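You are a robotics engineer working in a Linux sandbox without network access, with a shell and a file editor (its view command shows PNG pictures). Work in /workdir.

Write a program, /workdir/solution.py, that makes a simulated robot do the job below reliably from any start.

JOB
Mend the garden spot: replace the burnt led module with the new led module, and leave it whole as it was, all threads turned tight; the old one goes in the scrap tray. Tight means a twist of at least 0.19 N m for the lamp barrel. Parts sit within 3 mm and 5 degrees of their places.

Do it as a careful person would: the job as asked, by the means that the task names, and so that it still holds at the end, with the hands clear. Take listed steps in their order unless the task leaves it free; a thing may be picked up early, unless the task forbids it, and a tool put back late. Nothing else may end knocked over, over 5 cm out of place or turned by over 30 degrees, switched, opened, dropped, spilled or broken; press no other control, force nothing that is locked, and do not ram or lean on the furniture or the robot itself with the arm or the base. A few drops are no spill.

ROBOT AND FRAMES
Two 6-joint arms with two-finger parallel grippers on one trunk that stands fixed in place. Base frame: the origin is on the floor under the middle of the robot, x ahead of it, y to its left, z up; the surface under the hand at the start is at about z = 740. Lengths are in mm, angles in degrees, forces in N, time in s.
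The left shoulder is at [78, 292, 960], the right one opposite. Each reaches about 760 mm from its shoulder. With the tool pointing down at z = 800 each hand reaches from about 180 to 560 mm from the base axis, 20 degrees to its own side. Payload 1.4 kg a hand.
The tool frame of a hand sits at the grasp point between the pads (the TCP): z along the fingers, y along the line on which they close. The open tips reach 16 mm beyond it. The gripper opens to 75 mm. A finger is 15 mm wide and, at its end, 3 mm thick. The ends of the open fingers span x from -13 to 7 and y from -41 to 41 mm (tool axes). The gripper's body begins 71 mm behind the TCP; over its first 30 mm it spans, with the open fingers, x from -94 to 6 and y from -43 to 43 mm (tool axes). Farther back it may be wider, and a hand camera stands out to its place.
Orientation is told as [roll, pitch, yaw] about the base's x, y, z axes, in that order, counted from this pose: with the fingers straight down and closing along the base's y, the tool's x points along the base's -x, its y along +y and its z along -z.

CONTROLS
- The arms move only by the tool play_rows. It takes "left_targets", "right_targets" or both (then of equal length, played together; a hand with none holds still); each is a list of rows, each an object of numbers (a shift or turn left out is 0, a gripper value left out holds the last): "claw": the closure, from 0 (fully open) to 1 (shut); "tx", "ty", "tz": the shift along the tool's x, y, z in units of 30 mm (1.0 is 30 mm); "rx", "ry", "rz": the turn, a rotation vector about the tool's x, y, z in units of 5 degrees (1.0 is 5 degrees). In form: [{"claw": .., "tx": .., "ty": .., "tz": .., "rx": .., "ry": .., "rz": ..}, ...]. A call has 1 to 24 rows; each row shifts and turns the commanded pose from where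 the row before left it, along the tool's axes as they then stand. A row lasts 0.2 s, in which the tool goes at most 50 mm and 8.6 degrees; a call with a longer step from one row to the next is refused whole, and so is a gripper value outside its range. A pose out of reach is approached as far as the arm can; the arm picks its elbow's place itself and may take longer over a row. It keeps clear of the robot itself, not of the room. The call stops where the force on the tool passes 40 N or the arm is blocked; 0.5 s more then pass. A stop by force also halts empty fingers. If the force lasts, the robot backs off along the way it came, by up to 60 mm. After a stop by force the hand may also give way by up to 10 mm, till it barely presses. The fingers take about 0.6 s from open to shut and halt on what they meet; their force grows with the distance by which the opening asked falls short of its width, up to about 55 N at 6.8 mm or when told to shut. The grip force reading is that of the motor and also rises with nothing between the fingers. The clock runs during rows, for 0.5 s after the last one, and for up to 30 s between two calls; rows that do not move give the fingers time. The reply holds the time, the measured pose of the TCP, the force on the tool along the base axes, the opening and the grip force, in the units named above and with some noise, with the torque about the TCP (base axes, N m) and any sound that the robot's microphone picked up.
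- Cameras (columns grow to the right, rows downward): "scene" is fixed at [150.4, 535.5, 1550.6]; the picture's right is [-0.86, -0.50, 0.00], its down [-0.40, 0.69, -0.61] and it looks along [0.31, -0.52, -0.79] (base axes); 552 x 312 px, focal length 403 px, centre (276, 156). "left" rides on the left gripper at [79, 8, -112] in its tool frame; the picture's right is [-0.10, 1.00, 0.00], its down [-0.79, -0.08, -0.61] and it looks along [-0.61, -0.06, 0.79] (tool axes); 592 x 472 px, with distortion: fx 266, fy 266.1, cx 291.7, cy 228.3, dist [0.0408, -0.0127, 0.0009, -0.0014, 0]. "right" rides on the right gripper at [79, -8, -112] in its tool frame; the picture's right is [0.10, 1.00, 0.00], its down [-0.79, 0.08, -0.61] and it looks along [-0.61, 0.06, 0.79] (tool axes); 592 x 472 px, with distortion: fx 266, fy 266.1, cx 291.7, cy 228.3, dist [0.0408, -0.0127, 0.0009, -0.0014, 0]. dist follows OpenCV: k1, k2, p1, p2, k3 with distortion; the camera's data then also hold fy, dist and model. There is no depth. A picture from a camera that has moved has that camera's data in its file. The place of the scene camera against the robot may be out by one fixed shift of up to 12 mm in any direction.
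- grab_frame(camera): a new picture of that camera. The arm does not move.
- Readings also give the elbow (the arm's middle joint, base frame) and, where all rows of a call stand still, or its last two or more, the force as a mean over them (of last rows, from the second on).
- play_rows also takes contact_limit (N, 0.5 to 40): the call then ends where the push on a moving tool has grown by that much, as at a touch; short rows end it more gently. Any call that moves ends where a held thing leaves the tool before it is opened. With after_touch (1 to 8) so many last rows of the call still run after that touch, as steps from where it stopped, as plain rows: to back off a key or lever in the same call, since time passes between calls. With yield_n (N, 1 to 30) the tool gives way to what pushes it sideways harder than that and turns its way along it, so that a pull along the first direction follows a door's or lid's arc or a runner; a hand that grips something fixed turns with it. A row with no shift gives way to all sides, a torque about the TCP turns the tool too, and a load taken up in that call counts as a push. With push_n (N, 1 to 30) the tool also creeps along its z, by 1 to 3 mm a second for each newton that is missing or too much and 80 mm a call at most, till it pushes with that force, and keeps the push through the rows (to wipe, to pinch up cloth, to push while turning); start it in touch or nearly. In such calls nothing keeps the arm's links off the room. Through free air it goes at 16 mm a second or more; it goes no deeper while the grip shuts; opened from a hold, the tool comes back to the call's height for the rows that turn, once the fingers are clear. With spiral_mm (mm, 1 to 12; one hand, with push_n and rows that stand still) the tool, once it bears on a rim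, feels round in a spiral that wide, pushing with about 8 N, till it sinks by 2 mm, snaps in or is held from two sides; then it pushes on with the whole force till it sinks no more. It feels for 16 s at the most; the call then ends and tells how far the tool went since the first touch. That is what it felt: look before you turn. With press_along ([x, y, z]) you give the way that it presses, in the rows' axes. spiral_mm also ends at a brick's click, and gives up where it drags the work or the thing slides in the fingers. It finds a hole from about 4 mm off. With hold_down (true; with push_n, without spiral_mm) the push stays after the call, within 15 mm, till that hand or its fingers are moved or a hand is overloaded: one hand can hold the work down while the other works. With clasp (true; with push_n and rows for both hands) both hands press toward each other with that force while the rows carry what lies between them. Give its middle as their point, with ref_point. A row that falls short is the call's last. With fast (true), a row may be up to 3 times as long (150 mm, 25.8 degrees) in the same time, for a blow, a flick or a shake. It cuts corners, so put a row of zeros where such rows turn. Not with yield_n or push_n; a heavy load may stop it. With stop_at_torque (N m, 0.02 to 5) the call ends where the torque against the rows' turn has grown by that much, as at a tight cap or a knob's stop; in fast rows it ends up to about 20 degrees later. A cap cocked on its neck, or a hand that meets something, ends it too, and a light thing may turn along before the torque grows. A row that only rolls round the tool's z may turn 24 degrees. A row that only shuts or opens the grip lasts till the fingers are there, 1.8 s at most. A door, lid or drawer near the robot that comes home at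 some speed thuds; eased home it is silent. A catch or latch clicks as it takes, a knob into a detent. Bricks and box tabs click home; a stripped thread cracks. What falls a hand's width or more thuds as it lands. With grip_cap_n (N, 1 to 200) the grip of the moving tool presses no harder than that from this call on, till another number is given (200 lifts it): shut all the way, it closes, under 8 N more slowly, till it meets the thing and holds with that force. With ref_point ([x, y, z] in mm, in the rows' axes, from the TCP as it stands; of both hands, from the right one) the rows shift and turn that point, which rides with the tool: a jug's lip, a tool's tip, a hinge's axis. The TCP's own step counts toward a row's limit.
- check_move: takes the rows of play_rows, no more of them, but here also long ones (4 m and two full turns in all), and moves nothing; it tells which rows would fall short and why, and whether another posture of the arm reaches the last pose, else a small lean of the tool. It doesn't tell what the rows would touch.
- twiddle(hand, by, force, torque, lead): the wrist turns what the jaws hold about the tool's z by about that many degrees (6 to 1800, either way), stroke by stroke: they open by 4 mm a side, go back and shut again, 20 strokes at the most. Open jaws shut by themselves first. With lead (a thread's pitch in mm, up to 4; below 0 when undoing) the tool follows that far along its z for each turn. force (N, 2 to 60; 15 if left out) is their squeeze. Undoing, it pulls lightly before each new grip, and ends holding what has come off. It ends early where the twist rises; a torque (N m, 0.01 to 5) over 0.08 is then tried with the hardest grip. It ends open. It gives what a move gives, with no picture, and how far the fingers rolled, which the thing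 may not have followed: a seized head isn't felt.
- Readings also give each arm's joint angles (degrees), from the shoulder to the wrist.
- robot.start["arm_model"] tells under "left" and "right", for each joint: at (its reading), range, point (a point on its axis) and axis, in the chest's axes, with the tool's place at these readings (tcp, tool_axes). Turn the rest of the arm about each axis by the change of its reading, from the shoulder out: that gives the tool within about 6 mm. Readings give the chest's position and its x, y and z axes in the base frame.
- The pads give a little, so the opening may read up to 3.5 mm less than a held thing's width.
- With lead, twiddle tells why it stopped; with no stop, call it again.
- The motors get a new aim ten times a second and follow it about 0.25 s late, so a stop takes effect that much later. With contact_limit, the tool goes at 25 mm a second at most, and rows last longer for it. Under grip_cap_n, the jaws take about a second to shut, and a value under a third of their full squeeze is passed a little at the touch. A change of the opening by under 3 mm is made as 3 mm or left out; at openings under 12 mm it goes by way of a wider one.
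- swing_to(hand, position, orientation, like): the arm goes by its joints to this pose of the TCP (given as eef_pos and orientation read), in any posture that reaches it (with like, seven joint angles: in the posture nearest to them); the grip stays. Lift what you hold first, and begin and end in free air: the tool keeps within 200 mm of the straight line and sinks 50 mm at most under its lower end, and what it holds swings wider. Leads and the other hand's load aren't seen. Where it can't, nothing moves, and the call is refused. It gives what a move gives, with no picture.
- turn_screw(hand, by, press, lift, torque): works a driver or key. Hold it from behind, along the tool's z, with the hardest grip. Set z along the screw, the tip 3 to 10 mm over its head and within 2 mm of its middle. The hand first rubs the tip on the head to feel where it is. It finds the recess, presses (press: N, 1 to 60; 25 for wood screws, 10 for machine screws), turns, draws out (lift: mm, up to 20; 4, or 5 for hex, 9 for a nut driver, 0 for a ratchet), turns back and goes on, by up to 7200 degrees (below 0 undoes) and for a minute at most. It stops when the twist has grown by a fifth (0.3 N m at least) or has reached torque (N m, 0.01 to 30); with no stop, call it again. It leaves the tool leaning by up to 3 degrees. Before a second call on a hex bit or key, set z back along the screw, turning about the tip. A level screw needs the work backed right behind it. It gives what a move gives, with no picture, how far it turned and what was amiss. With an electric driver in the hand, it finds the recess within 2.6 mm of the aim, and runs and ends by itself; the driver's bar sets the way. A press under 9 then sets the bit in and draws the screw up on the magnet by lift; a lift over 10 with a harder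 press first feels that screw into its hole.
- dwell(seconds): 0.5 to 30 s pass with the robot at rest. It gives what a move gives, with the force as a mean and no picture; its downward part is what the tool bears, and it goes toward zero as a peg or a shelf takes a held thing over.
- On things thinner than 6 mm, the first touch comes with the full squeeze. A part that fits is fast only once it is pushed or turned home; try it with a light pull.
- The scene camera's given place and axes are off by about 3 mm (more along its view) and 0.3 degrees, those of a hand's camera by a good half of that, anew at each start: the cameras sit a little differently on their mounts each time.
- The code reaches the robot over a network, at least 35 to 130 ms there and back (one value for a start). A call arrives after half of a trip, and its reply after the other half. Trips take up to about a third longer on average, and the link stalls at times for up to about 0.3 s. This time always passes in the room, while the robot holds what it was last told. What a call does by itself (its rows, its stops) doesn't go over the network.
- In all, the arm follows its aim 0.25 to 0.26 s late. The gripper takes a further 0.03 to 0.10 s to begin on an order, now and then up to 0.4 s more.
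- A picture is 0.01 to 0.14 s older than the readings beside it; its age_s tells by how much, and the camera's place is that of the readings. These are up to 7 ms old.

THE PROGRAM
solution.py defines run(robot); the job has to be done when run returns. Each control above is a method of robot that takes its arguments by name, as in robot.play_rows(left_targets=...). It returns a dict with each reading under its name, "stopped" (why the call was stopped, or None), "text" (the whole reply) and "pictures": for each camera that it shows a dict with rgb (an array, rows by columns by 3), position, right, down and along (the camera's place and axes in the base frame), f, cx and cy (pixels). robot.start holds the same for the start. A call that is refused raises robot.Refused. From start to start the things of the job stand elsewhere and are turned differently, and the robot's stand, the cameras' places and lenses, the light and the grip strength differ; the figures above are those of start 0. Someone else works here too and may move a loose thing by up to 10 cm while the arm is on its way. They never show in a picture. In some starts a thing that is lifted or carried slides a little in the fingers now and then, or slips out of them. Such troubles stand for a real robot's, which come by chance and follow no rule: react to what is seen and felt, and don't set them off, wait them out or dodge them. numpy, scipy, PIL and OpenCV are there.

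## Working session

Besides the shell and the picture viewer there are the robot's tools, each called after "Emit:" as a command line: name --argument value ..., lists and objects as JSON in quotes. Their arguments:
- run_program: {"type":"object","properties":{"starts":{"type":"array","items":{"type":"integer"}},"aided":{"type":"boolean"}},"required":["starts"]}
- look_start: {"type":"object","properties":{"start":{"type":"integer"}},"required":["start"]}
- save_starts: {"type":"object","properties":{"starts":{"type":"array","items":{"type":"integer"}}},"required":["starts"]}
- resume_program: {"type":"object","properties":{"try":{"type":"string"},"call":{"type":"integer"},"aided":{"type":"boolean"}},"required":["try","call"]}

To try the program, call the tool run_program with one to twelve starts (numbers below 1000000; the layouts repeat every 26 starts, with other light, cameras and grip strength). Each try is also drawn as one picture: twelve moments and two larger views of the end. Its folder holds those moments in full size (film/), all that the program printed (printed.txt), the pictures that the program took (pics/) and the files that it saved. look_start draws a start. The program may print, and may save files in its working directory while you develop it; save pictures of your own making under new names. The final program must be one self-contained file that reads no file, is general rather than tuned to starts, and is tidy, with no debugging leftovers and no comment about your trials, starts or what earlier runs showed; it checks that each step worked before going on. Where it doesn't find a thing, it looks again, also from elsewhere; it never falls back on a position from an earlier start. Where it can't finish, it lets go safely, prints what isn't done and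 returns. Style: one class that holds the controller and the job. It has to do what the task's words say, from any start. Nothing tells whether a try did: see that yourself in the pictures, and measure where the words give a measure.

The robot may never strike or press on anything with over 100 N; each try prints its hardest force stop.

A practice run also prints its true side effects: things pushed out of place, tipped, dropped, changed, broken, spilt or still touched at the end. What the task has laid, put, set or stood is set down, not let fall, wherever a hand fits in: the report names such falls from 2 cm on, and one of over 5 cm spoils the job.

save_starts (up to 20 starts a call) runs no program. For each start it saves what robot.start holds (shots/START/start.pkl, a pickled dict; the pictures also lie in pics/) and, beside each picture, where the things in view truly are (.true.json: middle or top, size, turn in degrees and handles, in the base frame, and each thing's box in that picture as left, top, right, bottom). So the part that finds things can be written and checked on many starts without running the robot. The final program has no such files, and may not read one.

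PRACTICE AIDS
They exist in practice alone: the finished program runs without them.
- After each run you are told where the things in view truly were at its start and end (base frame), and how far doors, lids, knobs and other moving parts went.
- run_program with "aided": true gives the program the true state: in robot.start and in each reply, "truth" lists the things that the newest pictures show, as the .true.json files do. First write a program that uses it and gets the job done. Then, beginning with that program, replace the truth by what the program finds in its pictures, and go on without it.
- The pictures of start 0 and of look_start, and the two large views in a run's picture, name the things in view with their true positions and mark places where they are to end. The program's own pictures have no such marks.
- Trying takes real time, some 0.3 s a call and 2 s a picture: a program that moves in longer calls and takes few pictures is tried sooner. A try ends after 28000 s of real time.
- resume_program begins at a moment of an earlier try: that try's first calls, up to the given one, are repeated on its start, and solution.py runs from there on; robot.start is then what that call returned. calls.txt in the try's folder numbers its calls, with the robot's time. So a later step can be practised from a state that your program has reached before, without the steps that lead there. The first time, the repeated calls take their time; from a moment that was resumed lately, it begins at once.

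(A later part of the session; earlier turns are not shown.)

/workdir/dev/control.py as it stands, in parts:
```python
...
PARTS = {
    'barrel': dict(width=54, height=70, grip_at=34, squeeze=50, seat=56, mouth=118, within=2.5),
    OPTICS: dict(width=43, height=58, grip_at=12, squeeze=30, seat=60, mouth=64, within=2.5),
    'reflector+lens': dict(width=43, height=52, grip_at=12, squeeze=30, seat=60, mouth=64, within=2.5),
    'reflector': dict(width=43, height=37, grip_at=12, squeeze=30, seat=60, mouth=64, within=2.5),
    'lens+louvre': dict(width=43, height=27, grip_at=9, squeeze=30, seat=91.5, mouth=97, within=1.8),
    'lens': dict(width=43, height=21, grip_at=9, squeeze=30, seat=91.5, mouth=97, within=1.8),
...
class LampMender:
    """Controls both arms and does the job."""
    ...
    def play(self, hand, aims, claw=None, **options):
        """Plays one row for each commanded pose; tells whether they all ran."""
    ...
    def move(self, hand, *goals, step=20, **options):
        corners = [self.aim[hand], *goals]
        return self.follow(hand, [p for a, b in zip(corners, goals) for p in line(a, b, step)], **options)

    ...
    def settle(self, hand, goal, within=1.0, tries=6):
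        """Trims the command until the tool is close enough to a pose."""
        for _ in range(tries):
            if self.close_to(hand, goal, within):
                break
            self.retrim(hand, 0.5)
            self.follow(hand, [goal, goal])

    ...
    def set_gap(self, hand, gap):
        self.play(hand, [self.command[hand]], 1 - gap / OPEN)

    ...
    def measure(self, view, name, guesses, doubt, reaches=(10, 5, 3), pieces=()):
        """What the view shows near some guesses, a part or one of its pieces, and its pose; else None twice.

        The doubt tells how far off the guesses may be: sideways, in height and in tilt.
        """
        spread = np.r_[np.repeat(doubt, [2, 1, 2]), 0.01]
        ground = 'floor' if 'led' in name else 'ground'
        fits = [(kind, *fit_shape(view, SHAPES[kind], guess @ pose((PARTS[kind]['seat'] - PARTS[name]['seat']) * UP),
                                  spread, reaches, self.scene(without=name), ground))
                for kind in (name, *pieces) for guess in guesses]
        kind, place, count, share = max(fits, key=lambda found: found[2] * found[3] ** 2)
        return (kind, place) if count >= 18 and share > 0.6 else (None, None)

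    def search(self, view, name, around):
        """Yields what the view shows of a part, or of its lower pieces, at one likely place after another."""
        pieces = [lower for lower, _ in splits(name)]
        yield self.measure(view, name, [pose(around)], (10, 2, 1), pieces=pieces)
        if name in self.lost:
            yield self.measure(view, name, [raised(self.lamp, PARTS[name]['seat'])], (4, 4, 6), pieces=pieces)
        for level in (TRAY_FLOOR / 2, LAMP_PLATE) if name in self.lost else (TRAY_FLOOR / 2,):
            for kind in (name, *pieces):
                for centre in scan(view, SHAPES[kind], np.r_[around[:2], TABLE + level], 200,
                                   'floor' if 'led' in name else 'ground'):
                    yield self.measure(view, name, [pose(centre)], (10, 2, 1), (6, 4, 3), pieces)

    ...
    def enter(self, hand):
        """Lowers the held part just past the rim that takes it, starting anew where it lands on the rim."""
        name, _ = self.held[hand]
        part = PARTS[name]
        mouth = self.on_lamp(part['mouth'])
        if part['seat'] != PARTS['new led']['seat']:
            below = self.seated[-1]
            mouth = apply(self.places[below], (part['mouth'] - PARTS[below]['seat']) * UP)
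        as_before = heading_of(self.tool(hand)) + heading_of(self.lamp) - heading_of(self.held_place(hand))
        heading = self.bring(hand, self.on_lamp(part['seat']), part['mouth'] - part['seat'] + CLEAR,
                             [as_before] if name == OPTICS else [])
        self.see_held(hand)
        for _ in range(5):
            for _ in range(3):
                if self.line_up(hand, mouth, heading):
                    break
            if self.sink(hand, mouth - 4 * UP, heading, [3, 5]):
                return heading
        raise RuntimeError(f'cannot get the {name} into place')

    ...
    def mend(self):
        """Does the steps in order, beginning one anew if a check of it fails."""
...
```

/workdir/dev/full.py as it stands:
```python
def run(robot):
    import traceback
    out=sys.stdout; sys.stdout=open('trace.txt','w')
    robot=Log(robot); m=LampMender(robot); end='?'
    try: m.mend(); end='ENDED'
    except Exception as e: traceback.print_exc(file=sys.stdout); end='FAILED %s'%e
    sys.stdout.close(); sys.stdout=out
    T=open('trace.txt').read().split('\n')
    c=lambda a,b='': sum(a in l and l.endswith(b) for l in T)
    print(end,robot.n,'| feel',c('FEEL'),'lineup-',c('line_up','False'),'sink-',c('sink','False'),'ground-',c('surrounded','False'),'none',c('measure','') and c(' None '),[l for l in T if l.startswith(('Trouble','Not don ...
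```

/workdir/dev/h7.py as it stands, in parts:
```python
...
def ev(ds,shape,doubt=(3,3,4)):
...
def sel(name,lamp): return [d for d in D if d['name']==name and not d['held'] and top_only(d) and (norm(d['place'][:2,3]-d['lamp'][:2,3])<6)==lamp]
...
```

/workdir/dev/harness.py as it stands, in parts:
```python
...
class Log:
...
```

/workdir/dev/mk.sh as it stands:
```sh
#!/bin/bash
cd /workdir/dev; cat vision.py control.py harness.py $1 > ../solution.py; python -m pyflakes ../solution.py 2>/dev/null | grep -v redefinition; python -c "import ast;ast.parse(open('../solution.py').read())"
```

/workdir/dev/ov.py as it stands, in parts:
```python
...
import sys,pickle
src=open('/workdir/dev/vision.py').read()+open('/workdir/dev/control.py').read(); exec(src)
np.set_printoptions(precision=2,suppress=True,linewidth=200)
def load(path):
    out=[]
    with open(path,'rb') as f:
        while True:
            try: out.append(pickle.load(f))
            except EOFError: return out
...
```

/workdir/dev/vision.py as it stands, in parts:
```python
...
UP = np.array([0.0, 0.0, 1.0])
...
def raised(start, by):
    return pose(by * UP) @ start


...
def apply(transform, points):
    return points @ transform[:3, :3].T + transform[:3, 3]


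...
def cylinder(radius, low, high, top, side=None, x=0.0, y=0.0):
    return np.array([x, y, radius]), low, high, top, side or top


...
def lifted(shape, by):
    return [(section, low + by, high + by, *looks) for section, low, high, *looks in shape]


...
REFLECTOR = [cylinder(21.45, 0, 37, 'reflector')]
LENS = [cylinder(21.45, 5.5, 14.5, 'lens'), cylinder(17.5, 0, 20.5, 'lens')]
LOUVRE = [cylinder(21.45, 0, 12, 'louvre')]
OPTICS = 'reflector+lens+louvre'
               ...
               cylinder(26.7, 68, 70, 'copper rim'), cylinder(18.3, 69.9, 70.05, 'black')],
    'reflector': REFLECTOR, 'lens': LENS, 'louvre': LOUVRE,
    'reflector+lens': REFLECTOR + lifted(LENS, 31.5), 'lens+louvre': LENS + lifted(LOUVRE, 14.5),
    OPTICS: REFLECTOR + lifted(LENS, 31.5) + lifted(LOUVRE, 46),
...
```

```bash
cd /workdir/dev; cat > h8.py <<'E'
from h7 import *
import h7
W=pickle.load(open('/tmp/whole.pkl','rb')); h7.D=D+W[::3]; D=h7.D
print(collections.Counter((d['name'],d['held']) for d in D))
for rh,lo,hi,seat,sp in ((37,5.5,14.5,91.5,20.5),(38,6,14,92,20),(38,6,14.5,92,20),(38.3,5.5,14,92,20)):
    R=[cylinder(21.45,0,rh,'reflector')]; L=[cylinder(21.45,lo,hi,'lens'),cylinder(17.5,0,sp,'lens')]
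    PARTS['lens']['seat']=seat
    print('==',rh,lo,hi,seat,sp)
    for name,shape in (('reflector',R),('lens',L),('reflector+lens',R+lifted(L,seat-60)),(OPTICS,R+lifted(L,seat-60)+lifted(LOUVRE,46))):
        for lamp in (True,False): print('  ',name[-14:],'lamp' if lamp else 'table',ev(h7.sel(name,lamp),shape))
E
time python h8.py
```

```text
Counter({('reflector+lens+louvre', False): 84, ('louvre', False): 82, ('reflector+lens+louvre', True): 77, ('reflector', False): 73, ('louvre', True): 58, ('reflector+lens', False): 53, ('lens', False): 53, ('lens', True): 35, ('reflector', True): 35, ('reflector+lens', True): 28})
== 37 5.5 14.5 91.5 20.5
   reflector lamp n21 count 70 share 1.00 dz med 1.8 [1.7 2.1] tilt med 0.3 max 1.0 xy 0.8
   reflector table n20 count 87 share 0.98 dz med 1.2 [0.8 2.1] tilt med 0.3 max 0.5 xy 132.8
   lens lamp n16 count 62 share 0.97 dz med 1.0 [0.8 1.3] tilt med 1.0 max 1.5 xy 0.9
   lens table n21 count 66 share 0.96 dz med -0.8 [-1.0 -0.1] tilt med 0.8 max 1.9 xy 131.6
   reflector+lens lamp n16 count 106 share 0.98 dz med 1.1 [0.7 1.6] tilt med 0.8 max 1.2 xy 0.8
   reflector+lens table n20 count 112 share 0.99 dz med -0.1 [-0.7 0.3] tilt med 0.8 max 1.2 xy 117.7
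   or+lens+louvre lamp n43 count 141 share 0.98 dz med 0.7 [0.1 1.1] tilt med 0.6 max 3.3 xy 0.6
   or+lens+louvre table n41 count 151 share 0.99 dz med -0.6 [-1.2 0.4] tilt med 0.4 max 1.1 xy 140.1
== 38 6 14 92 20
   reflector lamp n21 count 63 share 1.00 dz med 0.8 [0.7 1.2] tilt med 0.5 max 1.3 xy 0.7
   reflector table n20 count 86 share 0.99 dz med 0.3 [-0.1 1.1] tilt med 0.8 max 1.2 xy 132.9
   lens lamp n16 count 60 share 0.96 dz med 1.2 [1.1 1.6] tilt med 1.0 max 2.1 xy 0.7
   lens table n21 count 65 share 0.96 dz med -0.1 [-0.3 0.6] tilt med 1.3 max 2.1 xy 131.7
   reflector+lens lamp n16 count 104 share 0.97 dz med 1.5 [1.0 1.9] tilt med 0.6 max 1.4 xy 0.9
   reflector+lens table n20 count 113 share 0.99 dz med 0.2 [-0.3 0.7] tilt med 0.7 max 1.0 xy 117.7
   or+lens+louvre lamp n43 count 140 share 0.97 dz med 1.1 [0.4 1.4] tilt med 1.2 max 3.5 xy 0.7
   or+lens+louvre table n41 count 149 share 0.99 dz med -0.5 [-1.0 0.5] tilt med 0.4 max 1.0 xy 140.2
== 38 6 14.5 92 20
   reflector lamp n21 count 63 share 1.00 dz med 0.8 [0.7 1.2] tilt med 0.5 max 1.3 xy 0.7
   reflector table n20 count 86 share 0.99 dz med 0.3 [-0.1 1.1] tilt med 0.8 max 1.2 xy 132.9
   lens lamp n16 count 62 share 0.96 dz med 0.9 [0.8 1.2] tilt med 0.7 max 2.0 xy 0.8
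   lens table n21 count 64 share 0.96 dz med -0.4 [-0.8 0.2] tilt med 1.0 max 1.9 xy 131.7
   reflector+lens lamp n16 count 102 share 0.98 dz med 1.2 [0.8 1.6] tilt med 0.6 max 1.3 xy 1.0
   reflector+lens table n20 count 112 share 0.99 dz med -0.4 [-0.9 0.5] tilt med 0.7 max 0.9 xy 117.7
   or+lens+louvre lamp n43 count 123 share 0.97 dz med 1.0 [0.4 1.3] tilt med 0.7 max 3.1 xy 0.6
   or+lens+louvre table n41 count 137 share 0.99 dz med -0.5 [-1.0 0.6] tilt med 0.5 max 1.0 xy 140.0
== 38.3 5.5 14 92 20
   reflector lamp n21 count 63 share 1.00 dz med 0.6 [0.4 0.9] tilt med 0.5 max 0.8 xy 0.6
   reflector table n20 count 86 share 0.99 dz med 0.0 [-0.5 0.8] tilt med 1.0 max 1.4 xy 133.0
   lens lamp n16 count 62 share 0.96 dz med 1.1 [1.0 1.6] tilt med 0.9 max 1.5 xy 0.8
   lens table n21 count 65 share 0.96 dz med -0.2 [-0.5 0.5] tilt med 0.9 max 2.1 xy 131.6
   reflector+lens lamp n16 count 88 share 0.98 dz med 1.5 [1.0 2.0] tilt med 0.8 max 1.6 xy 0.9
   reflector+lens table n20 count 99 share 0.99 dz med 0.3 [-0.3 0.8] tilt med 0.8 max 1.2 xy 117.7
   or+lens+louvre lamp n43 count 120 share 0.93 dz med 0.9 [0.4 1.2] tilt med 1.0 max 2.4 xy 0.6
   or+lens+louvre table n41 count 128 share 0.98 dz med -0.5 [-1.1 0.4] tilt med 0.4 max 1.0 xy 140.1
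real	0m28.056s
user	0m27.464s
sys	0m0.751s
```

```bash
cd /workdir/dev; cp control.py control_v6.py; cp vision.py vision_v6.py
python - <<'E'
import re
v=open('vision.py').read(); c=open('control.py').read()
def rep(s,a,b):
    assert s.count(a)==1,(a,s.count(a)); return s.replace(a,b)
v=rep(v,"""    'reflector': REFLECTOR, 'lens': LENS, 'louvre': LOUVRE,
""","""    'reflector': [cylinder(21.45, 0, 38.5, 'reflector')], 'lens': LENS, 'louvre': LOUVRE,
""")
c=rep(c,"""        kind, place, count, share = max(fits, key=lambda found: found[2] * found[3] ** 2)
""","""        kind, place, count, share = max(fits, key=lambda f: f[2] * f[3] ** 2 * (1.2 if f[0] == name else 1))
""")
c=rep(c,"""            yield self.measure(view, name, [raised(self.lamp, PARTS[name]['seat'])], (4, 4, 6), pieces=pieces)
""","""            seated = raised(self.lamp, PARTS[name]['seat'])
            kind, place = self.measure(view, name, [seated], (4, 4, 6), pieces=pieces)
            if kind and place[2, 3] > seated[2, 3] - 3:
                yield kind, place
""")
c=rep(c,"""            below = self.seated[-1]
            mouth = apply(self.places[below], (part['mouth'] - PARTS[below]['seat']) * UP)
""","""            mouth[:2] = self.places[self.seated[-1]][:2, 3]
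""")
c=c.replace("seat=91.5, mouth=97,","seat=91.5, mouth=97.5,")
open('vision.py','w').write(v); open('control.py','w').write(c)
E
diff control_v4.py control.py | grep -n -A12 "def enter" | head -40; grep -n -A22 "def enter" control_v4.py
```

```text
167:<     def enter(self, hand, mouth):
168----
169:>     def enter(self, hand):
170-640a667,669
171->         mouth = self.on_lamp(part['mouth'])
172->         if part['seat'] != PARTS['new led']['seat']:
173->             mouth[:2] = self.places[self.seated[-1]][:2, 3]
174-643c672
175-<                              [as_before] if name == 'optics' else [])
176----
177->                              [as_before] if name == OPTICS else [])
178-651c680
179-<         raise RuntimeError(f'the {name} does not go into its place')
180----
181->         raise RuntimeError(f'cannot get the {name} into place')
637:    def enter(self, hand, mouth):
638-        """Lowers the held part just past the rim that takes it, starting anew where it lands on the rim."""
639-        name, _ = self.held[hand]
640-        part = PARTS[name]
641-        as_before = heading_of(self.tool(hand)) + heading_of(self.lamp) - heading_of(self.held_place(hand))
642-        heading = self.bring(hand, self.on_lamp(part['seat']), part['mouth'] - part['seat'] + CLEAR,
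643-                             [as_before] if name == 'optics' else [])
644-        self.see_held(hand)
645-        for _ in range(5):
646-            for _ in range(3):
647-                if self.line_up(hand, mouth, heading):
648-                    break
649-            if self.sink(hand, mouth - 4 * UP, heading, [3, 5]):
650-                return heading
651-        raise RuntimeError(f'the {name} does not go into its place')
652-
653-    def lower_barrel(self, hand):
654-        """Slips the held barrel over the optics and down onto its thread."""
655-        seat = self.on_lamp(PARTS['barrel']['seat'])
656-        heading = self.enter(hand, apply(self.places['optics'], PARTS['optics']['height'] * UP))
657-        self.glide(hand, self.carrying(hand, seat, heading), [40, 25])
658-        self.see_held(hand)
659-        self.glide(hand, self.carrying(hand, seat, heading), [16, 9])
```

```bash
cd /workdir/dev
python - <<'E'
c=open('control.py').read()
def rep(s,a,b):
    assert s.count(a)==1,(a,s.count(a)); return s.replace(a,b)
c=rep(c,"""        if part['seat'] != PARTS['new led']['seat']:
            mouth[:2] = self.places[self.seated[-1]][:2, 3]
""","""        if part['mouth'] > PARTS[OPTICS]['mouth']:
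            below = self.seated[-1]
            mouth[:2] = apply(self.places[below], PARTS[below]['height'] * UP)[:2]
""")
open('control.py','w').write(c)
E
cat > fullinj.py <<'E'
# tests of the recovery: the fingers are eased open for a moment while a part is lifted
PLANS=[{OPTICS:[(14,15),None,(14,14)],'burnt led':[(14,8)],'new led':[(14,8)],'barrel':[None,(14,18)]},
       {OPTICS:[('slide',14,22)],'burnt led':[(0,10)]},
       {OPTICS:[None,('slide',14,22)],'new led':[(60,8)]},
       {OPTICS:[('slide',50,22)],'barrel':[(30,20)]}]
INJECT={}
_glide2=LampMender.glide
def glide(self,hand,goal,heights,*a,**k):
    if hand in self.held and sys._getframe(1).f_code.co_name=='lift':
        name=self.held[hand][0]; todo=INJECT[name].pop(0) if INJECT.get(name) else None
        if todo:
            print('INJECT',name,todo)
            if todo[0]=='slide':
                self.set_gap(hand,PARTS[name]['width']+6)
                up=raised(goal,41-12); self.move(hand,up,up); self.settle(hand,up)
                self.play(hand,[self.command[hand]]*2,1.0,grip_cap_n=PARTS[name]['squeeze'])
                todo=(30,)
            else:
                if todo[0]>14: self.move(hand,raised(goal,todo[0]),step=8)
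                self.set_gap(hand,PARTS[name]['width']+4)
                self.move(hand,raised(goal,sum(todo)))
                self.play(hand,[self.command[hand]]*2,1.0,grip_cap_n=PARTS[name]['squeeze'])
            heights=[h for h in heights if h>sum(todo)] or [sum(todo)+4]
    return _glide2(self,hand,goal,heights,*a,**k)
LampMender.glide=glide
def run(robot):
    import traceback
    k=int(abs(robot.start['left_eef_pos'][0]*10))%4; INJECT.update({a:list(b) for a,b in PLANS[k].items()})
    out=sys.stdout; sys.stdout=open('trace.txt','w')
    robot=Log(robot); m=LampMender(robot); end='?'
    try: m.mend(); end='ENDED'
    except Exception as e: traceback.print_exc(file=sys.stdout); end='FAILED %s'%e
    sys.stdout.close(); sys.stdout=out
    T=open('trace.txt').read().split('\n')
    c=lambda a,b='': sum(a in l and l.endswith(b) for l in T)
    print('plan',k,end,robot.n,'| feel',c('FEEL'),'lineup-',c('line_up','False'),'sink-',c('sink','False'),'ground-',c('surrounded','False'),'none',c('-> None None'),[l for l in T if l.startswith(('Trouble','Not done','The lamp'))])
E
sed -i "s/'none',c('measure','') and c(' None ')/'none',c('-> None None')/" full.py
./mk.sh fullinj.py
```

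```text
(no output)
```

Emit:
run_program --starts '[330,331,332,333,334,335,336,337]' --aided true

```text
start 330: the program ran to its end; ended at 858 s after 587 calls; force stops 0; side effects: none; picture: runs/041_start330/film.png
truly, at the start (base frame, mm): led module middle [376.0, 218.0, 751.0], turned -84.0 degrees; daylight lens middle [410.0, -57.0, 842.0], turned -90.0 degrees; honeycomb louvre middle [410.0, -57.0, 852.0], turned -90.0 degrees; lamp barrel middle [410.0, -57.0, 827.0], turned -90.0 degrees; scrap tray top [356.0, -374.0, 744.0], turned -96.0 degrees; scrap tray middle [356.0, -374.0, 754.0], turned -96.0 degrees; spares tray middle [376.0, 218.0, 747.0], turned -84.0 degrees; leaflet middle [651.0, 19.0, 873.0], turned -87.0 degrees
truly, at the end (base frame, mm): daylight lens middle [410.0, -56.0, 842.0], turned -89.0 degrees; honeycomb louvre middle [410.0, -57.0, 852.0], turned -89.0 degrees; lamp barrel middle [410.0, -57.0, 827.0], turned -40.0 degrees; burnt led module middle [357.0, -377.0, 751.0], turned -140.0 degrees; scrap tray top [356.0, -374.0, 744.0], turned -96.0 degrees; scrap tray middle [356.0, -374.0, 754.0], turned -96.0 degrees; spares tray middle [376.0, 218.0, 747.0], turned -84.0 degrees
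plan 0 ENDED 587 | feel 0 lineup- 0 sink- 0 ground- 0 none 3 ['Trouble: the reflector slipped out of the fingers.', 'Trouble: the burnt led slipped out of the fingers.', 'Trouble: the new led slipped out of the fingers.', 'Trouble: cannot see the reflector seated.', 'The lamp is mended.']

start 331: the program ran to its end; ended at 787 s after 535 calls; force stops 0; side effects: none; picture: runs/041_start331/film.png
truly, at the start (base frame, mm): led module middle [426.0, 290.0, 751.0], turned -96.0 degrees; daylight lens middle [460.0, 93.0, 842.0], turned -90.0 degrees; honeycomb louvre middle [460.0, 93.0, 852.0], turned -90.0 degrees; lamp barrel middle [460.0, 93.0, 827.0], turned -90.0 degrees; scrap tray top [443.0, -121.0, 744.0], turned -94.0 degrees; spares tray middle [426.0, 290.0, 747.0], turned -96.0 degrees; scrap tray middle [443.0, -121.0, 754.0], turned -94.0 degrees; leaflet middle [706.0, 118.0, 873.0], turned -90.0 degrees
truly, at the end (base frame, mm): daylight lens middle [460.0, 93.0, 842.0], turned -90.0 degrees; honeycomb louvre middle [460.0, 93.0, 852.0], turned -89.0 degrees; lamp barrel middle [460.0, 93.0, 827.0], turned -57.0 degrees; burnt led module middle [451.0, -123.0, 751.0], turned -110.0 degrees; scrap tray top [443.0, -121.0, 744.0], turned -94.0 degrees; spares tray middle [426.0, 290.0, 747.0], turned -96.0 degrees; scrap tray middle [443.0, -121.0, 754.0], turned -94.0 degrees
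plan 1 ENDED 535 | feel 0 lineup- 3 sink- 1 ground- 0 none 3 ['Trouble: the reflector slipped out of the fingers.', 'Trouble: the burnt led slipped out of the fingers.', 'The lamp is mended.']

start 332: the program ran to its end; ended at 558 s after 347 calls; force stops 0; side effects: none; picture: runs/041_start332/film.png
truly, at the start (base frame, mm): led module middle [329.0, 256.0, 751.0], turned -84.0 degrees; daylight lens middle [360.0, -7.0, 842.0], turned -90.0 degrees; honeycomb louvre middle [360.0, -7.0, 852.0], turned -90.0 degrees; lamp barrel middle [360.0, -7.0, 827.0], turned -90.0 degrees; scrap tray top [317.0, -238.0, 744.0], turned -103.0 degrees; scrap tray middle [317.0, -238.0, 754.0], turned -103.0 degrees; spares tray middle [329.0, 256.0, 747.0], turned -84.0 degrees; leaflet middle [604.0, -54.0, 873.0], turned -89.0 degrees
truly, at the end (base frame, mm): led module middle [329.0, 256.0, 751.0], turned -84.0 degrees; beam reflector middle [350.0, 11.0, 819.0], turned -113.0 degrees; daylight lens middle [366.0, 135.0, 750.0], turned -74.0 degrees; honeycomb louvre middle [366.0, 134.0, 761.0], turned -73.0 degrees; lamp barrel middle [259.0, 59.0, 775.0], turned 178.0 degrees; burnt led module middle [360.0, -6.0, 807.0], turned -88.0 degrees; scrap tray top [317.0, -238.0, 744.0], turned -103.0 degrees; scrap tray middle [317.0, -238.0, 754.0], turned -103.0 degrees; spares tray middle [329.0, 256.0, 747.0], turned -84.0 degrees
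plan 1 ENDED 347 | feel 0 lineup- 0 sink- 0 ground- 0 none 508 ['Trouble: the reflector slipped out of the fingers.', 'Trouble: the fingers missed the burnt led.', 'Trouble: cannot find the burnt led standing upright.', 'Trouble: cannot find the burnt led standing upright.', 'Trouble: cannot find the burnt led standing upright.', 'Trouble: cannot find the burnt led standing upright.', 'Trouble: cannot find the burnt led standing upright.', 'Trouble: cannot find the burnt led standing upright.', 'Not done: lay the burnt led in the scrap tray; put the new led in; put the optics back; screw the barrel on tight.']

start 333: the program ran to its end; ended at 647 s after 413 calls; force stops 0; side effects: none; picture: runs/041_start333/film.png
truly, at the start (base frame, mm): led module middle [422.0, 355.0, 751.0], turned -123.0 degrees; honeycomb louvre middle [460.0, 93.0, 852.0], turned -90.0 degrees; lamp barrel middle [460.0, 93.0, 827.0], turned -90.0 degrees; scrap tray top [459.0, -191.0, 744.0], turned -87.0 degrees; scrap tray middle [459.0, -191.0, 754.0], turned -87.0 degrees; spares tray middle [422.0, 355.0, 747.0], turned -123.0 degrees; leaflet middle [700.0, 180.0, 873.0], turned -87.0 degrees
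truly, at the end (base frame, mm): led module middle [422.0, 355.0, 751.0], turned -123.0 degrees; beam reflector middle [457.0, -167.0, 769.0], turned -146.0 degrees; daylight lens middle [408.0, 234.0, 750.0], turned -73.0 degrees; honeycomb louvre middle [408.0, 234.0, 761.0], turned -73.0 degrees; lamp barrel middle [353.0, 136.0, 775.0], turned 78.0 degrees; burnt led module middle [461.0, -180.0, 751.0], turned -130.0 degrees; scrap tray top [460.0, -191.0, 744.0], turned -87.0 degrees; spares tray middle [422.0, 355.0, 747.0], turned -123.0 degrees; scrap tray middle [460.0, -191.0, 754.0], turned -87.0 degrees
plan 3 ENDED 413 | feel 0 lineup- 0 sink- 0 ground- 0 none 566 ['Trouble: the barrel slipped out of the fingers.', 'Trouble: the reflector slipped out of the fingers.', 'Trouble: cannot find the burnt led standing upright.', 'Trouble: cannot find the burnt led standing upright.', 'Trouble: cannot find the burnt led standing upright.', 'Trouble: cannot find the burnt led standing upright.', 'Trouble: cannot find the burnt led standing upright.', 'Trouble: cannot find the burnt led standing upright.', 'Trouble: cannot find the burnt led standing upright.', 'Not done: lay the burnt led in the scrap tray; put the new led in; put the optics back; screw the barrel on tight.']

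start 334: the program ran to its end; ended at 589 s after 397 calls; force stops 1, the hardest at 43 N; side effects: none; picture: runs/041_start334/film.png
truly, at the start (base frame, mm): led module middle [317.0, 331.0, 751.0], turned -108.0 degrees; daylight lens middle [360.0, 43.0, 842.0], turned -90.0 degrees; honeycomb louvre middle [360.0, 43.0, 852.0], turned -90.0 degrees; lamp barrel middle [360.0, 43.0, 827.0], turned -90.0 degrees; scrap tray top [327.0, -254.0, 744.0], turned -112.0 degrees; spares tray middle [317.0, 331.0, 747.0], turned -108.0 degrees; scrap tray middle [327.0, -254.0, 754.0], turned -112.0 degrees; leaflet middle [607.0, 132.0, 873.0], turned -92.0 degrees
truly, at the end (base frame, mm): led module middle [360.0, 43.0, 807.0], turned -157.0 degrees; beam reflector middle [252.0, 8.0, 759.0], turned -104.0 degrees; daylight lens middle [251.0, 10.0, 786.0], turned -125.0 degrees; honeycomb louvre middle [294.0, 52.0, 753.0], turned 64.0 degrees; lamp barrel middle [267.0, 120.0, 775.0], turned -2.0 degrees; burnt led module middle [332.0, -256.0, 751.0], turned -156.0 degrees; scrap tray top [327.0, -254.0, 744.0], turned -112.0 degrees; scrap tray middle [327.0, -254.0, 754.0], turned -112.0 degrees; spares tray middle [317.0, 331.0, 747.0], turned -108.0 degrees; leaflet middle [607.0, 132.0, 873.0], turned -92.0 degrees
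plan 3 ENDED 397 | feel 0 lineup- 0 sink- 1 ground- 0 none 78 ['Trouble: the barrel slipped out of the fingers.', 'Trouble: the reflector slipped out of the fingers.', 'Trouble: cannot reach the reflector.', 'Trouble: cannot reach the reflector.', 'Trouble: cannot reach the reflector.', 'Trouble: cannot reach the reflector.', 'Trouble: cannot reach the reflector.', 'Trouble: cannot reach the reflector.', 'Not done: put the optics back; screw the barrel on tight.']

start 335: the program ran to its end; ended at 731 s after 469 calls; force stops 0; side effects: none; picture: runs/041_start335/film.png
truly, at the start (base frame, mm): led module middle [421.0, 216.0, 751.0], turned -77.0 degrees; honeycomb louvre middle [460.0, -7.0, 852.0], turned -90.0 degrees; lamp barrel middle [460.0, -7.0, 827.0], turned -90.0 degrees; scrap tray top [520.0, -318.0, 744.0], turned -121.0 degrees; spares tray middle [421.0, 216.0, 747.0], turned -77.0 degrees; scrap tray middle [520.0, -318.0, 754.0], turned -121.0 degrees
truly, at the end (base frame, mm): daylight lens middle [460.0, -7.0, 842.0], turned -88.0 degrees; honeycomb louvre middle [460.0, -7.0, 852.0], turned -82.0 degrees; lamp barrel middle [460.0, -7.0, 827.0], turned -50.0 degrees; burnt led module middle [523.0, -319.0, 751.0], turned -129.0 degrees; scrap tray top [520.0, -318.0, 744.0], turned -121.0 degrees; spares tray middle [421.0, 216.0, 747.0], turned -77.0 degrees; scrap tray middle [520.0, -318.0, 754.0], turned -121.0 degrees
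plan 1 ENDED 469 | feel 0 lineup- 3 sink- 0 ground- 0 none 2 ['Trouble: the burnt led slipped out of the fingers.', 'The lamp is mended.']

start 336: the program ran to its end; ended at 824 s after 533 calls; force stops 0; side effects: none; picture: runs/041_start336/film.png
truly, at the start (base frame, mm): led module middle [387.0, 317.0, 751.0], turned -112.0 degrees; honeycomb louvre middle [410.0, 43.0, 852.0], turned -90.0 degrees; lamp barrel middle [410.0, 43.0, 827.0], turned -90.0 degrees; scrap tray top [404.0, -143.0, 744.0], turned -83.0 degrees; scrap tray middle [404.0, -143.0, 754.0], turned -83.0 degrees; spares tray middle [387.0, 317.0, 747.0], turned -112.0 degrees; leaflet middle [665.0, 10.0, 873.0], turned -90.0 degrees
truly, at the end (base frame, mm): daylight lens middle [410.0, 43.0, 842.0], turned -91.0 degrees; honeycomb louvre middle [410.0, 43.0, 852.0], turned -92.0 degrees; lamp barrel middle [410.0, 43.0, 827.0], turned -18.0 degrees; burnt led module middle [405.0, -142.0, 751.0], turned -109.0 degrees; scrap tray top [404.0, -143.0, 744.0], turned -83.0 degrees; spares tray middle [387.0, 317.0, 747.0], turned -112.0 degrees; scrap tray middle [404.0, -143.0, 754.0], turned -83.0 degrees
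plan 3 ENDED 533 | feel 0 lineup- 1 sink- 0 ground- 0 none 5 ['Trouble: the barrel slipped out of the fingers.', 'Trouble: the reflector slipped out of the fingers.', 'Trouble: lost sight of the barrel.', 'The lamp is mended.']

start 337: the program ran to its end; ended at 818 s after 544 calls; force stops 0; side effects: none; picture: runs/041_start337/film.png
truly, at the start (base frame, mm): led module middle [499.0, 301.0, 751.0], turned -101.0 degrees; honeycomb louvre middle [410.0, -7.0, 852.0], turned -90.0 degrees; lamp barrel middle [410.0, -7.0, 827.0], turned -90.0 degrees; scrap tray top [438.0, -341.0, 744.0], turned -66.0 degrees; scrap tray middle [438.0, -341.0, 754.0], turned -66.0 degrees; spares tray middle [499.0, 301.0, 747.0], turned -101.0 degrees; leaflet middle [652.0, -6.0, 873.0], turned -88.0 degrees
truly, at the end (base frame, mm): daylight lens middle [410.0, -7.0, 842.0], turned -87.0 degrees; honeycomb louvre middle [410.0, -7.0, 852.0], turned -86.0 degrees; lamp barrel middle [410.0, -7.0, 827.0], turned -45.0 degrees; burnt led module middle [441.0, -343.0, 751.0], turned -121.0 degrees; scrap tray top [438.0, -341.0, 744.0], turned -66.0 degrees; scrap tray middle [438.0, -341.0, 754.0], turned -66.0 degrees; spares tray middle [499.0, 301.0, 747.0], turned -101.0 degrees
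plan 1 ENDED 544 | feel 0 lineup- 2 sink- 0 ground- 0 none 3 ['Trouble: the reflector slipped out of the fingers.', 'Trouble: the burnt led slipped out of the fingers.', 'The lamp is mended.']
```

```bash
cd /workdir/runs; for s in 332 333; do echo == $s; n=$(grep -n "INJECT reflector" 041_start$s/trace.txt | head -1 | cut -d: -f1); sed -n "$n,+48p" 041_start$s/trace.txt | cut -c1-210 | grep -v glide; done
```

```text
== 332
INJECT reflector+lens+louvre ('slide', 14, 22)
      truth lens[366, -12, 843] t7 y-91| louvre[368, -13, 854] t7 y-91| reflector[364, -10, 820] t7 y-90|
   settle 6 [ 1.1  0.2  0.7  0.1 -0.1  0. ]
      truth lens[367, -12, 843] t7 y-91|
      truth lens[368, -13, 846] t7 y-91| louvre[369, -14, 857] t7 y-91| reflector[365, -11, 820] t8 y-90|
   look #157 left 384 0.89  at [  2.4  -0.6 119.8]/0.5 surprise [ 0.5 -0.5 -0.9 -0.1 -0.1 -0. ] F [0.3, 0.9, -0.7] gap 42.0
   measure reflector+lens+louvre -> reflector+lens+louvre [ 1.6 -0.8 68.2]/7.7 93 0.91 [ 5.1 -4.8  6.7  4.2  4.5  0. ] [(114, 0.78), (93, 0.91), (55, 0.77)]
   parking_spot (left,reflector+lens+louvre) -> [356. 136. 740.]
> set_down (left,[356. 136. 740.],green) t=271 #157
      truth lens[341, 130, 819] t1 y-76| louvre[342, 130, 830] t1 y-76|
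      truth lens[342, 130, 819] t1 y-76|
   look #160 left 165 0.88  at [-23.  140.1  89.3]/8.1 surprise [ 1.1 -2.6  0.8 -0.6 -0.2 -0.4] F [-1.2, -0.3, 0.3] gap 42.0
   measure reflector+lens+louvre -> lens+louvre [-15.5 135.7  67.4]/0.7 104 0.98 [ 2.2 -0.9 29.3  0.1 -0.1  0. ] [(82, 0.53), (104, 0.98), (65, 0.98)]
Trouble: the reflector slipped out of the fingers.
> start_over () t=277 #160
   parking_spot (left,lens+louvre) -> [380. 136. 740.]
> set_down (left,[380. 136. 740.],green) t=277 #160
      truth lens[362, 133, 790] t0 y-74| louvre[362, 133, 800] t0 y-74|
   look #163 left 207 0.87  at [ -3.  142.5  60.2]/7.5 surprise [ 0.3  0.1  0.3 -0.   0.2  0.2] F [-0.9, 0.3, 0.6] gap 42.0
   measure lens+louvre -> lens+louvre [  4.  138.9  38.8]/1.2 107 0.97 [-0.5  0.3  0.6  0.3  0.3 -0. ] [(107, 0.97), (63, 0.98)]
   surrounded_by ({},green,[380. 136. 740.],33.50) -> True
      truth lens[364, 134, 771] t1 y-74| louvre[365, 133, 782] t1 y-74|
      truth lens[365, 134, 761] t1 y-74| louvre[365, 134, 772] t1 y-74|
      truth lens[366, 135, 751] t1 y-74| louvre[366, 134, 761] t0 y-74|
      #166 play_rows [] stopped in row 6 (left hand): the force on the tool changed by as much as was asked; the c
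   look #168 left 138 0.85  at [  0.  143.8  22.4]/8.3 surprise [-0.6  0.   1.1  0.4  0.2 -0.1] F [0.7, -0.5, 1.4] gap 42.0
   measure lens+louvre -> lens+louvre [  7.3 140.4   1.1]/1.3 107 0.97 [-0.2  0.1 -0.   0.5  0.8  0. ] [(107, 0.97), (61, 0.98)]
   sink (left,[380.   136.   740.55],-27.12,(5)) -> True
> release (left) t=288 #168
      truth lens[366, 135, 750] t0 y-74|
   set_down (left,[380. 136. 740.],green) -> True
> locate (left,reflector,[356.26 132.06 740.  ]) t=294 #172
   look #175 left 196 0.98  at [-26.2 143.5 126.3]/1.9 surprise [ 0.8  0.9 -0.4 -0.3 -0.9  0.2] F [-0.8, 1.6, 0.7] gap 64.8
   measure reflector -> None None 26 0.46 [ 2.  -2.6 -0.1  0.2 -0.  -0. ] 
   measure reflector -> None None 0 0.0 [0. 0. 0. 0. 0. 0.] 
   measure reflector -> None None 0 0.0 [0. 0. 0. 0. 0. 0.] 
   measure reflector -> reflector [  5.6 136.5   2.8]/0.2 29 0.62 [ 3.5 -1.2  0.8  0.1  0.1  0. ] 
SAVED c175.pkl at 175
> take_off (reflector,lens+louvre) t=297 #175
SAVED c175.pkl at 175
> scrap_burnt_led () t=297 #175
> grip (right,burnt led,[ 323.39 -237.85  744.  ]) t=300 #176
   lean_for (right,burnt led,[371.74  -3.66 800.  ],[ 323.39 -237.85  744.  ]) -> 0
      truth reflector[355, 2, 825] t25 y-107|
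   look #180 right 324 0.71  at [-10.7   3.2 110.8]/2.5 surprise [-1.9  3.5  1.8  0.1  0.   0.2] F [-3.5, -0.5, 4.7] gap 50.4
      truth reflector[351, 4, 827] t34 y-108|
      truth reflector[350, 5, 827] t36 y-107|
== 333
INJECT reflector+lens+louvre ('slide', 50, 22)
      truth louvre[460, 93, 852] t0 y-90| lens[460, 93, 842] t0 y-90| reflector[461, 93, 819] t0 y-90|
   settle 1 [ 0.3 -0.2 -0.4  0.1  0.2 -0. ]
      truth louvre[461, 93, 854] t0 y-90| lens[461, 92, 843] t0 y-90|
      truth louvre[461, 93, 856] t0 y-90| lens[461, 92, 845] t0 y-90|
   look #179 left 341 0.9  at [  2.4  -1.1 120.8]/0.7 surprise [-0.2  0.1 -0.4 -0.   0.   0.1] F [0.0, -0.8, -1.3] gap 42.1
   measure reflector+lens+louvre -> reflector+lens+louvre [-0.2  0.4 65.1]/1.2 98 0.97 [ 0.9 -0.6  4.6  0.   0.5  0. ] [(121, 0.87), (98, 0.97), (62, 0.93)]
   parking_spot (left,reflector+lens+louvre) -> [404. 220. 740.]
> set_down (left,[404. 220. 740.],green) t=295 #179
      truth louvre[413, 233, 834] t2 y-73| lens[413, 233, 823] t2 y-73|
      truth louvre[412, 233, 833] t2 y-73| lens[413, 233, 822] t2 y-73|
   look #182 left 194 0.81  at [-41.2 141.1  95.6]/2.4 surprise [ 1.4 -1.2 -0.2 -0.6 -0.2 -0.1] F [-0.3, -0.1, 0.5] gap 42.1
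   measure reflector+lens+louvre -> lens+louvre [-42.5 140.9  70.9]/1.0 107 0.97 [ 0.3  0.1 31.1  0.1 -0.6  0. ] [(82, 0.53), (107, 0.97), (70, 0.97)]
Trouble: the reflector slipped out of the fingers.
> start_over () t=301 #182
   parking_spot (left,lens+louvre) -> [404. 220. 740.]
> set_down (left,[404. 220. 740.],green) t=301 #182
      truth louvre[410, 234, 800] t1 y-73| lens[410, 234, 790] t1 y-73|
      truth lens[411, 233, 790] t1 y-73|
   look #185 left 167 0.83  at [-42.8 140.7  62.5]/1.7 surprise [ 1.3 -0.2 -0.9 -0.2  0.1  0. ] F [-0.4, 0.7, 1.1] gap 42.1
   measure lens+louvre -> lens+louvre [-43.8 140.4  37. ]/0.9 108 0.98 [ 0.6 -0.1 -0.8  0.1 -0.8  0. ] [(108, 0.98), (67, 0.97)]
   surrounded_by ({},green,[404. 220. 740.],33.50) -> True
      truth louvre[409, 234, 785] t1 y-73| lens[410, 233, 774] t1 y-73|
      truth louvre[409, 234, 774] t1 y-73| lens[409, 233, 763] t1 y-73|
      truth louvre[408, 234, 761] t0 y-73| lens[408, 234, 750] t0 y-73|
   look #190 left 105 0.92  at [-44.9 140.4  23.7]/1.0 surprise [ 0.4 -0.7  1.1  0.1  0.5 -0.1] F [-1.0, 0.4, 6.4] gap 42.1
   measure lens+louvre -> lens+louvre [-46.4 140.2  -1.8]/0.4 109 0.99 [ 0.2 -0.1 -0.1 -0.1 -0.4  0. ] [(109, 0.99), (68, 0.97)]
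   sink (left,[404. 220. 740.],-13.10,(5)) -> True
> release (left) t=312 #190
   set_down (left,[404. 220. 740.],green) -> True
> locate (left,reflector,[406.77 219.78 740.  ]) t=318 #194
   look #197 left 179 0.94  at [-59.3 145.2 123.2]/0.2 surprise [-1.1  1.  -1.3  0.1 -0.6  0.2] F [2.9, -0.4, -0.5] gap 65.1
   measure reflector -> None None 27 0.59 [-2.9  0.4 -0.9 -0.1  0.   0. ] 
   measure reflector -> None None 15 1.0 [ 0.4  0.3 -0.1 -0.4 -0.   0. ] 
   measure reflector -> None None 0 0.0 [0. 0. 0. 0. 0. 0.] 
   measure reflector -> None None 0 0.0 [0. 0. 0. 0. 0. 0.] 
   measure reflector -> None None 3 0.14 [ 0.7  0.3  0.  -0.   0.   0. ] 
   measure reflector -> None None 28 0.53 [ 1.1  0.7 -0.7  0.4 -0.6  0. ] 
   measure reflector -> None None 0 0.0 [0. 0. 0. 0. 0. 0.] 
   measure reflector -> None None 0 0.0 [0. 0. 0. 0. 0. 0.] 
   measure reflector -> None None 5 0.17 [ 0.7 -4.8  0.1  0.  -0.   0. ] 
   measure reflector -> None None 22 0.45 [-0.  -0.5  0.4  0.1  0.  -0. ] 
   measure reflector -> None None 0 0.0 [0. 0. 0. 0. 0. 0.] 
   measure reflector -> None None 42 0.58 [ 0.8 -0.8  0.6  0.3 -0.4 -0. ] 
   look #200 left 200 0.88  at [-56.1 145.  203.8]/0.2 surprise [ 0.4  0.2 -0.4  0.1 -0.1  0.1] F [0.8, -0.3, -0.7] gap 65.1
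   measure reflector -> reflector [-46.6 141.7   0.1]/0.2 29 0.78 [-4.1  0.8  0.1  0.1  0.2  0. ] 
SAVED c200.pkl at 200
```

```bash
cd /workdir/runs; s=334; n=$(grep -n "INJECT reflector" 041_start$s/trace.txt | head -1 | cut -d: -f1); sed -n "$n,+75p" 041_start$s/trace.txt | cut -c1-200 | grep -v glide; echo; grep -h "Trouble: cannot see" -B8 041_start330/trace.txt | cut -c1-200;  grep -h "Trouble: lost sight" -B8 041_start336/trace.txt | cut -c1-200
```

```text
INJECT reflector+lens+louvre ('slide', 50, 22)
      truth lens[359, 43, 842] t0 y-90| louvre[359, 43, 852] t0 y-92| reflector[359, 43, 819] t0 y-89|
   settle 2 [ 0.5 -0.4 -0.8  0.  -0.  -0.1]
      truth lens[360, 44, 842] t0 y-90| louvre[360, 44, 853] t0 y-92| reflector[359, 44, 819] t0 y-89|
      truth lens[359, 44, 845] t0 y-90| louvre[359, 44, 856] t0 y-92| reflector[359, 44, 822] t0 y-89|
      truth lens[359, 44, 846] t0 y-90|
   look #199 left 387 0.87  at [  1.1  -0.4 117.1]/0.3 surprise [ 0.9 -0.3 -1.3  0.1  0.2  0. ] F [0.2, -0.4, -1.4] gap 41.9
   measure reflector+lens+louvre -> reflector+lens+louvre [-1.4  1.7 65.5]/0.6 140 0.99 [ -2.2   1.9 -25.8   0.3   0.3  -0. ] [(140, 0.99), (87, 0.81), (62, 0.93)]
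   parking_spot (left,reflector+lens+louvre) -> [236.   4. 740.]
> set_down (left,[236.   4. 740.],green) t=321 #199
      truth lens[241, 10, 818] t0 y-108| louvre[241, 10, 828] t0 y-109| reflector[241, 10, 794] t1 y-106|
      truth lens[241, 9, 817] t0 y-108| louvre[241, 9, 828] t0 y-109| reflector[241, 9, 794] t1 y-106|
   look #202 left 316 0.87  at [-118.8  -33.4   87.9]/0.6 surprise [-1.  -0.1 -1.8  0.1 -0.5 -0.2] F [-0.2, 0.0, 0.7] gap 41.9
   measure reflector+lens+louvre -> reflector+lens+louvre [-119.8  -31.3   35.8]/0.3 150 1.0 [ 0.  -0.1 -0.4  0.1  0.1  0. ] [(150, 1.0), (110, 0.99), (71, 1.0)]
   surrounded_by ({},green,[236.   4. 740.],33.50) -> True
      truth lens[244, 11, 803] t0 y-107| louvre[244, 11, 814] t0 y-109| reflector[244, 11, 780] t1 y-106|
      truth lens[246, 10, 792] t0 y-107| louvre[246, 10, 803] t0 y-109| reflector[246, 10, 769] t1 y-105|
      truth lens[246, 11, 782] t0 y-107| louvre[246, 11, 793] t0 y-109| reflector[246, 11, 759] t0 y-105|
      #205 play_rows [] stopped in row 6 (left hand): the force on the tool changed by as much as was asked; the c
   look #207 left 255 0.82  at [-113.1  -31.4   51.6]/0.7 surprise [ 1.4  0.8 -0.8  0.1 -0.2 -0. ] F [-1.2, 1.7, 0.5] gap 41.9
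   measure reflector+lens+louvre -> reflector+lens+louvre [-114.2  -29.1   -0.4]/0.5 151 1.0 [-0.2  0.1  0.   0.3  0.2  0. ] [(151, 1.0), (107, 0.99), (69, 1.0)]
   sink (left,[236.   4. 740.],-59.27,(5)) -> True
> release (left) t=334 #207
      truth louvre[246, 11, 792] t0 y-109|
   set_down (left,[236.   4. 740.],green) -> True
> locate (left,reflector+lens+louvre,[237.81   4.75 739.57]) t=339 #209
   look #212 left 248 0.91  at [-125.4  -18.6  123.6]/0.5 surprise [-1.4 -1.5 -0.8  0.  -0.2  0.2] F [1.1, -1.1, -0.8] gap 64.8
   measure reflector+lens+louvre -> reflector+lens+louvre [-114.2  -29.5   -0.8]/0.4 108 0.98 [ 0.  -0.4 -0.4  0.4 -0.2  0. ] [(108, 0.98), (54, 0.79), (65, 0.75)]
SAVED c212.pkl at 212
> scrap_burnt_led () t=342 #212
> grip (right,burnt led,[ 309.34 -268.86  744.  ]) t=345 #213
   lean_for (right,burnt led,[352.06  33.86 800.  ],[ 309.34 -268.86  744.  ]) -> 0
   look #218 right 454 0.9  at [  1.9  -1.3 106.4]/0.7 surprise [ 0.4 -0.1  0.6 -0.1 -0.1 -0.3] F [1.4, 1.3, 1.0] gap 50.0
   look #222 right 412 0.89  at [-0.8 -0.  98.6]/0.4 surprise [ 0.2  0.   0.7 -0.  -0.   0. ] F [-2.1, -2.2, -0.6] gap 50.0
   look #227 right 390 0.84  at [-1.8  1.8 84.9]/0.3 surprise [-1.4  1.5 -0.3 -0.1  0.   0.2] F [-1.6, -2.2, -0.4] gap 50.0
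   settle 1 [-0.5  1.1 -0.4 -0.   0.2  0.2]
   look #230 right 393 0.85  at [-1.2  1.9 85. ]/0.2 surprise [-0.8  0.8  0.1  0.1 -0.   0.1] F [-1.1, -0.1, 0.4] gap 50.0
   settle 2 [ 0.2  1.  -0.9  0.1  0.1 -0. ]
> lift (right) t=368 #233
      truth burnt[362, 45, 816] t0 y-90|
      truth burnt[362, 45, 845] t1 y-90|
   look #237 right 335 0.84  at [  1.4   0.6 122. ]/0.9 surprise [-0.  -1.3  0.3  0.3  0.2 -0. ] F [-1.8, -2.6, -0.3] gap 26.7
   measure burnt led -> burnt led [ 1.5  0.8 99.4]/1.4 70 0.8 [ 0.2  0.2  1.5  0.5 -0.1 -0. ] 
> find_tray (right,[ 309.34 -268.86  744.  ]) t=373 #237
      truth burnt[318, -261, 892] t1 y-156|
      truth burnt[317, -261, 892] t1 y-156|
   look #240 right 167 0.9 NOT LOCATED at [ -53.8 -305.1  166.3]/0.4 surprise [-0.1  0.   0.   0.   0.   0. ] F [1.4, -0.4, 0.0] gap 26.7
   spot_tray ({}) -> [ 310.38 -266.45  744.  ]
> set_down (right,[ 310.38 -266.45  744.  ],red) t=379 #240
      truth burnt[330, -256, 790] t0 y-156|
   look #243 right 76 0.86 NOT LOCATED at [ -42.2 -301.8   64.8]/0.6 surprise [ 0.4 -0.  -0.1  0.  -0.1 -0. ] F [-0.1, 0.3, 0.7] gap 26.7
   measure burnt led -> burnt led [ -43.  -302.    42.8]/0.3 59 0.66 [-0.5 -0.   0.6  0.1  0.3 -0. ] 
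   surrounded_by ({},red,[ 310.38 -266.45  744.  ],26.00) -> True
      truth burnt[333, -256, 773] t0 y-156|
      truth burnt[333, -256, 762] t0 y-156|
      truth burnt[332, -256, 751] t0 y-156|
      #246 play_rows [] stopped in row 5 (right hand): the force on the tool changed by as much as was asked; the 
   look #248 right 43 0.98 NOT LOCATED at [ -40.6 -300.    26.3]/0.3 surprise [ 0.   0.4  0.1  0.1 -0.2 -0. ] F [1.7, -1.1, 2.1] gap 26.7
   measure burnt led -> burnt led [ -41.6 -300.2    4.8]/0.2 73 0.83 [-0.3 -0.   0.5  0.2  0.1 -0. ] 
   sink (right,[ 310.38 -266.45  744.02],7.63,(5)) -> True
> release (right) t=389 #248
   set_down (right,[ 310.38 -266.45  744.  ],red) -> True
> find_tray (right,[ 310.38 -266.45  744.  ]) t=392 #250
   look #253 right 171 0.91 NOT LOCATED at [ -55.2 -304.2  163.1]/0.2 surprise [ 0.1 -0.   0.1  0.   0.   0. ] F [0.3, -0.1, -1.3] gap 49.7
   spot_tray ({}) -> [ 310.86 -266.66  744.  ]
> locate (right,burnt led,[ 310.42 -266.31  744.83]) t=396 #253
   look #256 right 146 0.9 NOT LOCATED at [ -56.9 -302.9  126.5]/0.1 surprise [-0.1  0.  -0.1  0.   0.   0. ] F [-0.2, 0.0, 0.7] gap 49.7
   measure burnt led -> burnt led [ -40.  -300.5    4.8]/0.0 51 0.88 [ 1.6 -0.3 -0.  -0.   0.   0. ] 
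SAVED c257.pkl at 257
> put_in (new led) t=400 #257

   look #383 left 335 0.97  at [-5.7  7.6 87.5]/16.6 surprise [1.3 0.1 0.7 0.2 0.3 0.2] F [-2.8, 1.9, 2.5] gap 41.2
   measure reflector -> reflector [-1.3  0.2 58. ]/0.8 31 0.72 [-1.   0.1  0.2 -0.7 -0.1  0. ] 
   sink (left,[407.91 -62.25 800.  ],-46.16,(3,5)) -> True
   enter (left) -> -46.16
> release (left) t=552 #383
      truth reflector[406, -53, 820] t8 y-94|
   look #387 left 283 0.97  at [ -4.8   7.1 131.1]/16.9 surprise [-0.5  1.6 -0.5  0.2  0.4  0.1] F [-0.2, 1.1, -0.4] gap 65.3
   measure reflector -> reflector [-3.   3.9 61.5]/5.4 67 1.0 [-3.   3.9  1.5 -3.7 -4.  -0.4] 
Trouble: cannot see the reflector seated.
> locate (left,barrel,[307.66 111.96 738.07]) t=588 #398
   look #401 left 173 0.95  at [-114.2   69.3  127.8]/1.2 surprise [-0.4  0.7  0.7 -0.7 -0.8 -0.2] F [-0.3, 0.3, 0.6] gap 64.8
   measure barrel -> barrel [-101.3   60.3   -2.5]/0.3 118 0.96 [ 0.4  0.2 -0.5 -0.2 -0.1  0. ] 
> grip (left,barrel,[409.34  51.87 796.  ]) t=593 #401
   lean_for (left,barrel,[308.08 112.19 737.53],[409.34  51.87 796.  ]) -> 0
      truth barrel[317, 157, 775] t0 y-60|
   look #405 left 221 0.93  at [-100.9   60.7   99.9]/0.7 surprise [-0.1 -0.7  1.9 -0.3  0.5 -0.1] F [0.7, -1.2, -0.5] gap 74.8
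   measure barrel -> None None 15 0.11 [ 0.6 -1.3  0.1  0.   0.1 -0. ] 
Trouble: lost sight of the barrel.
```

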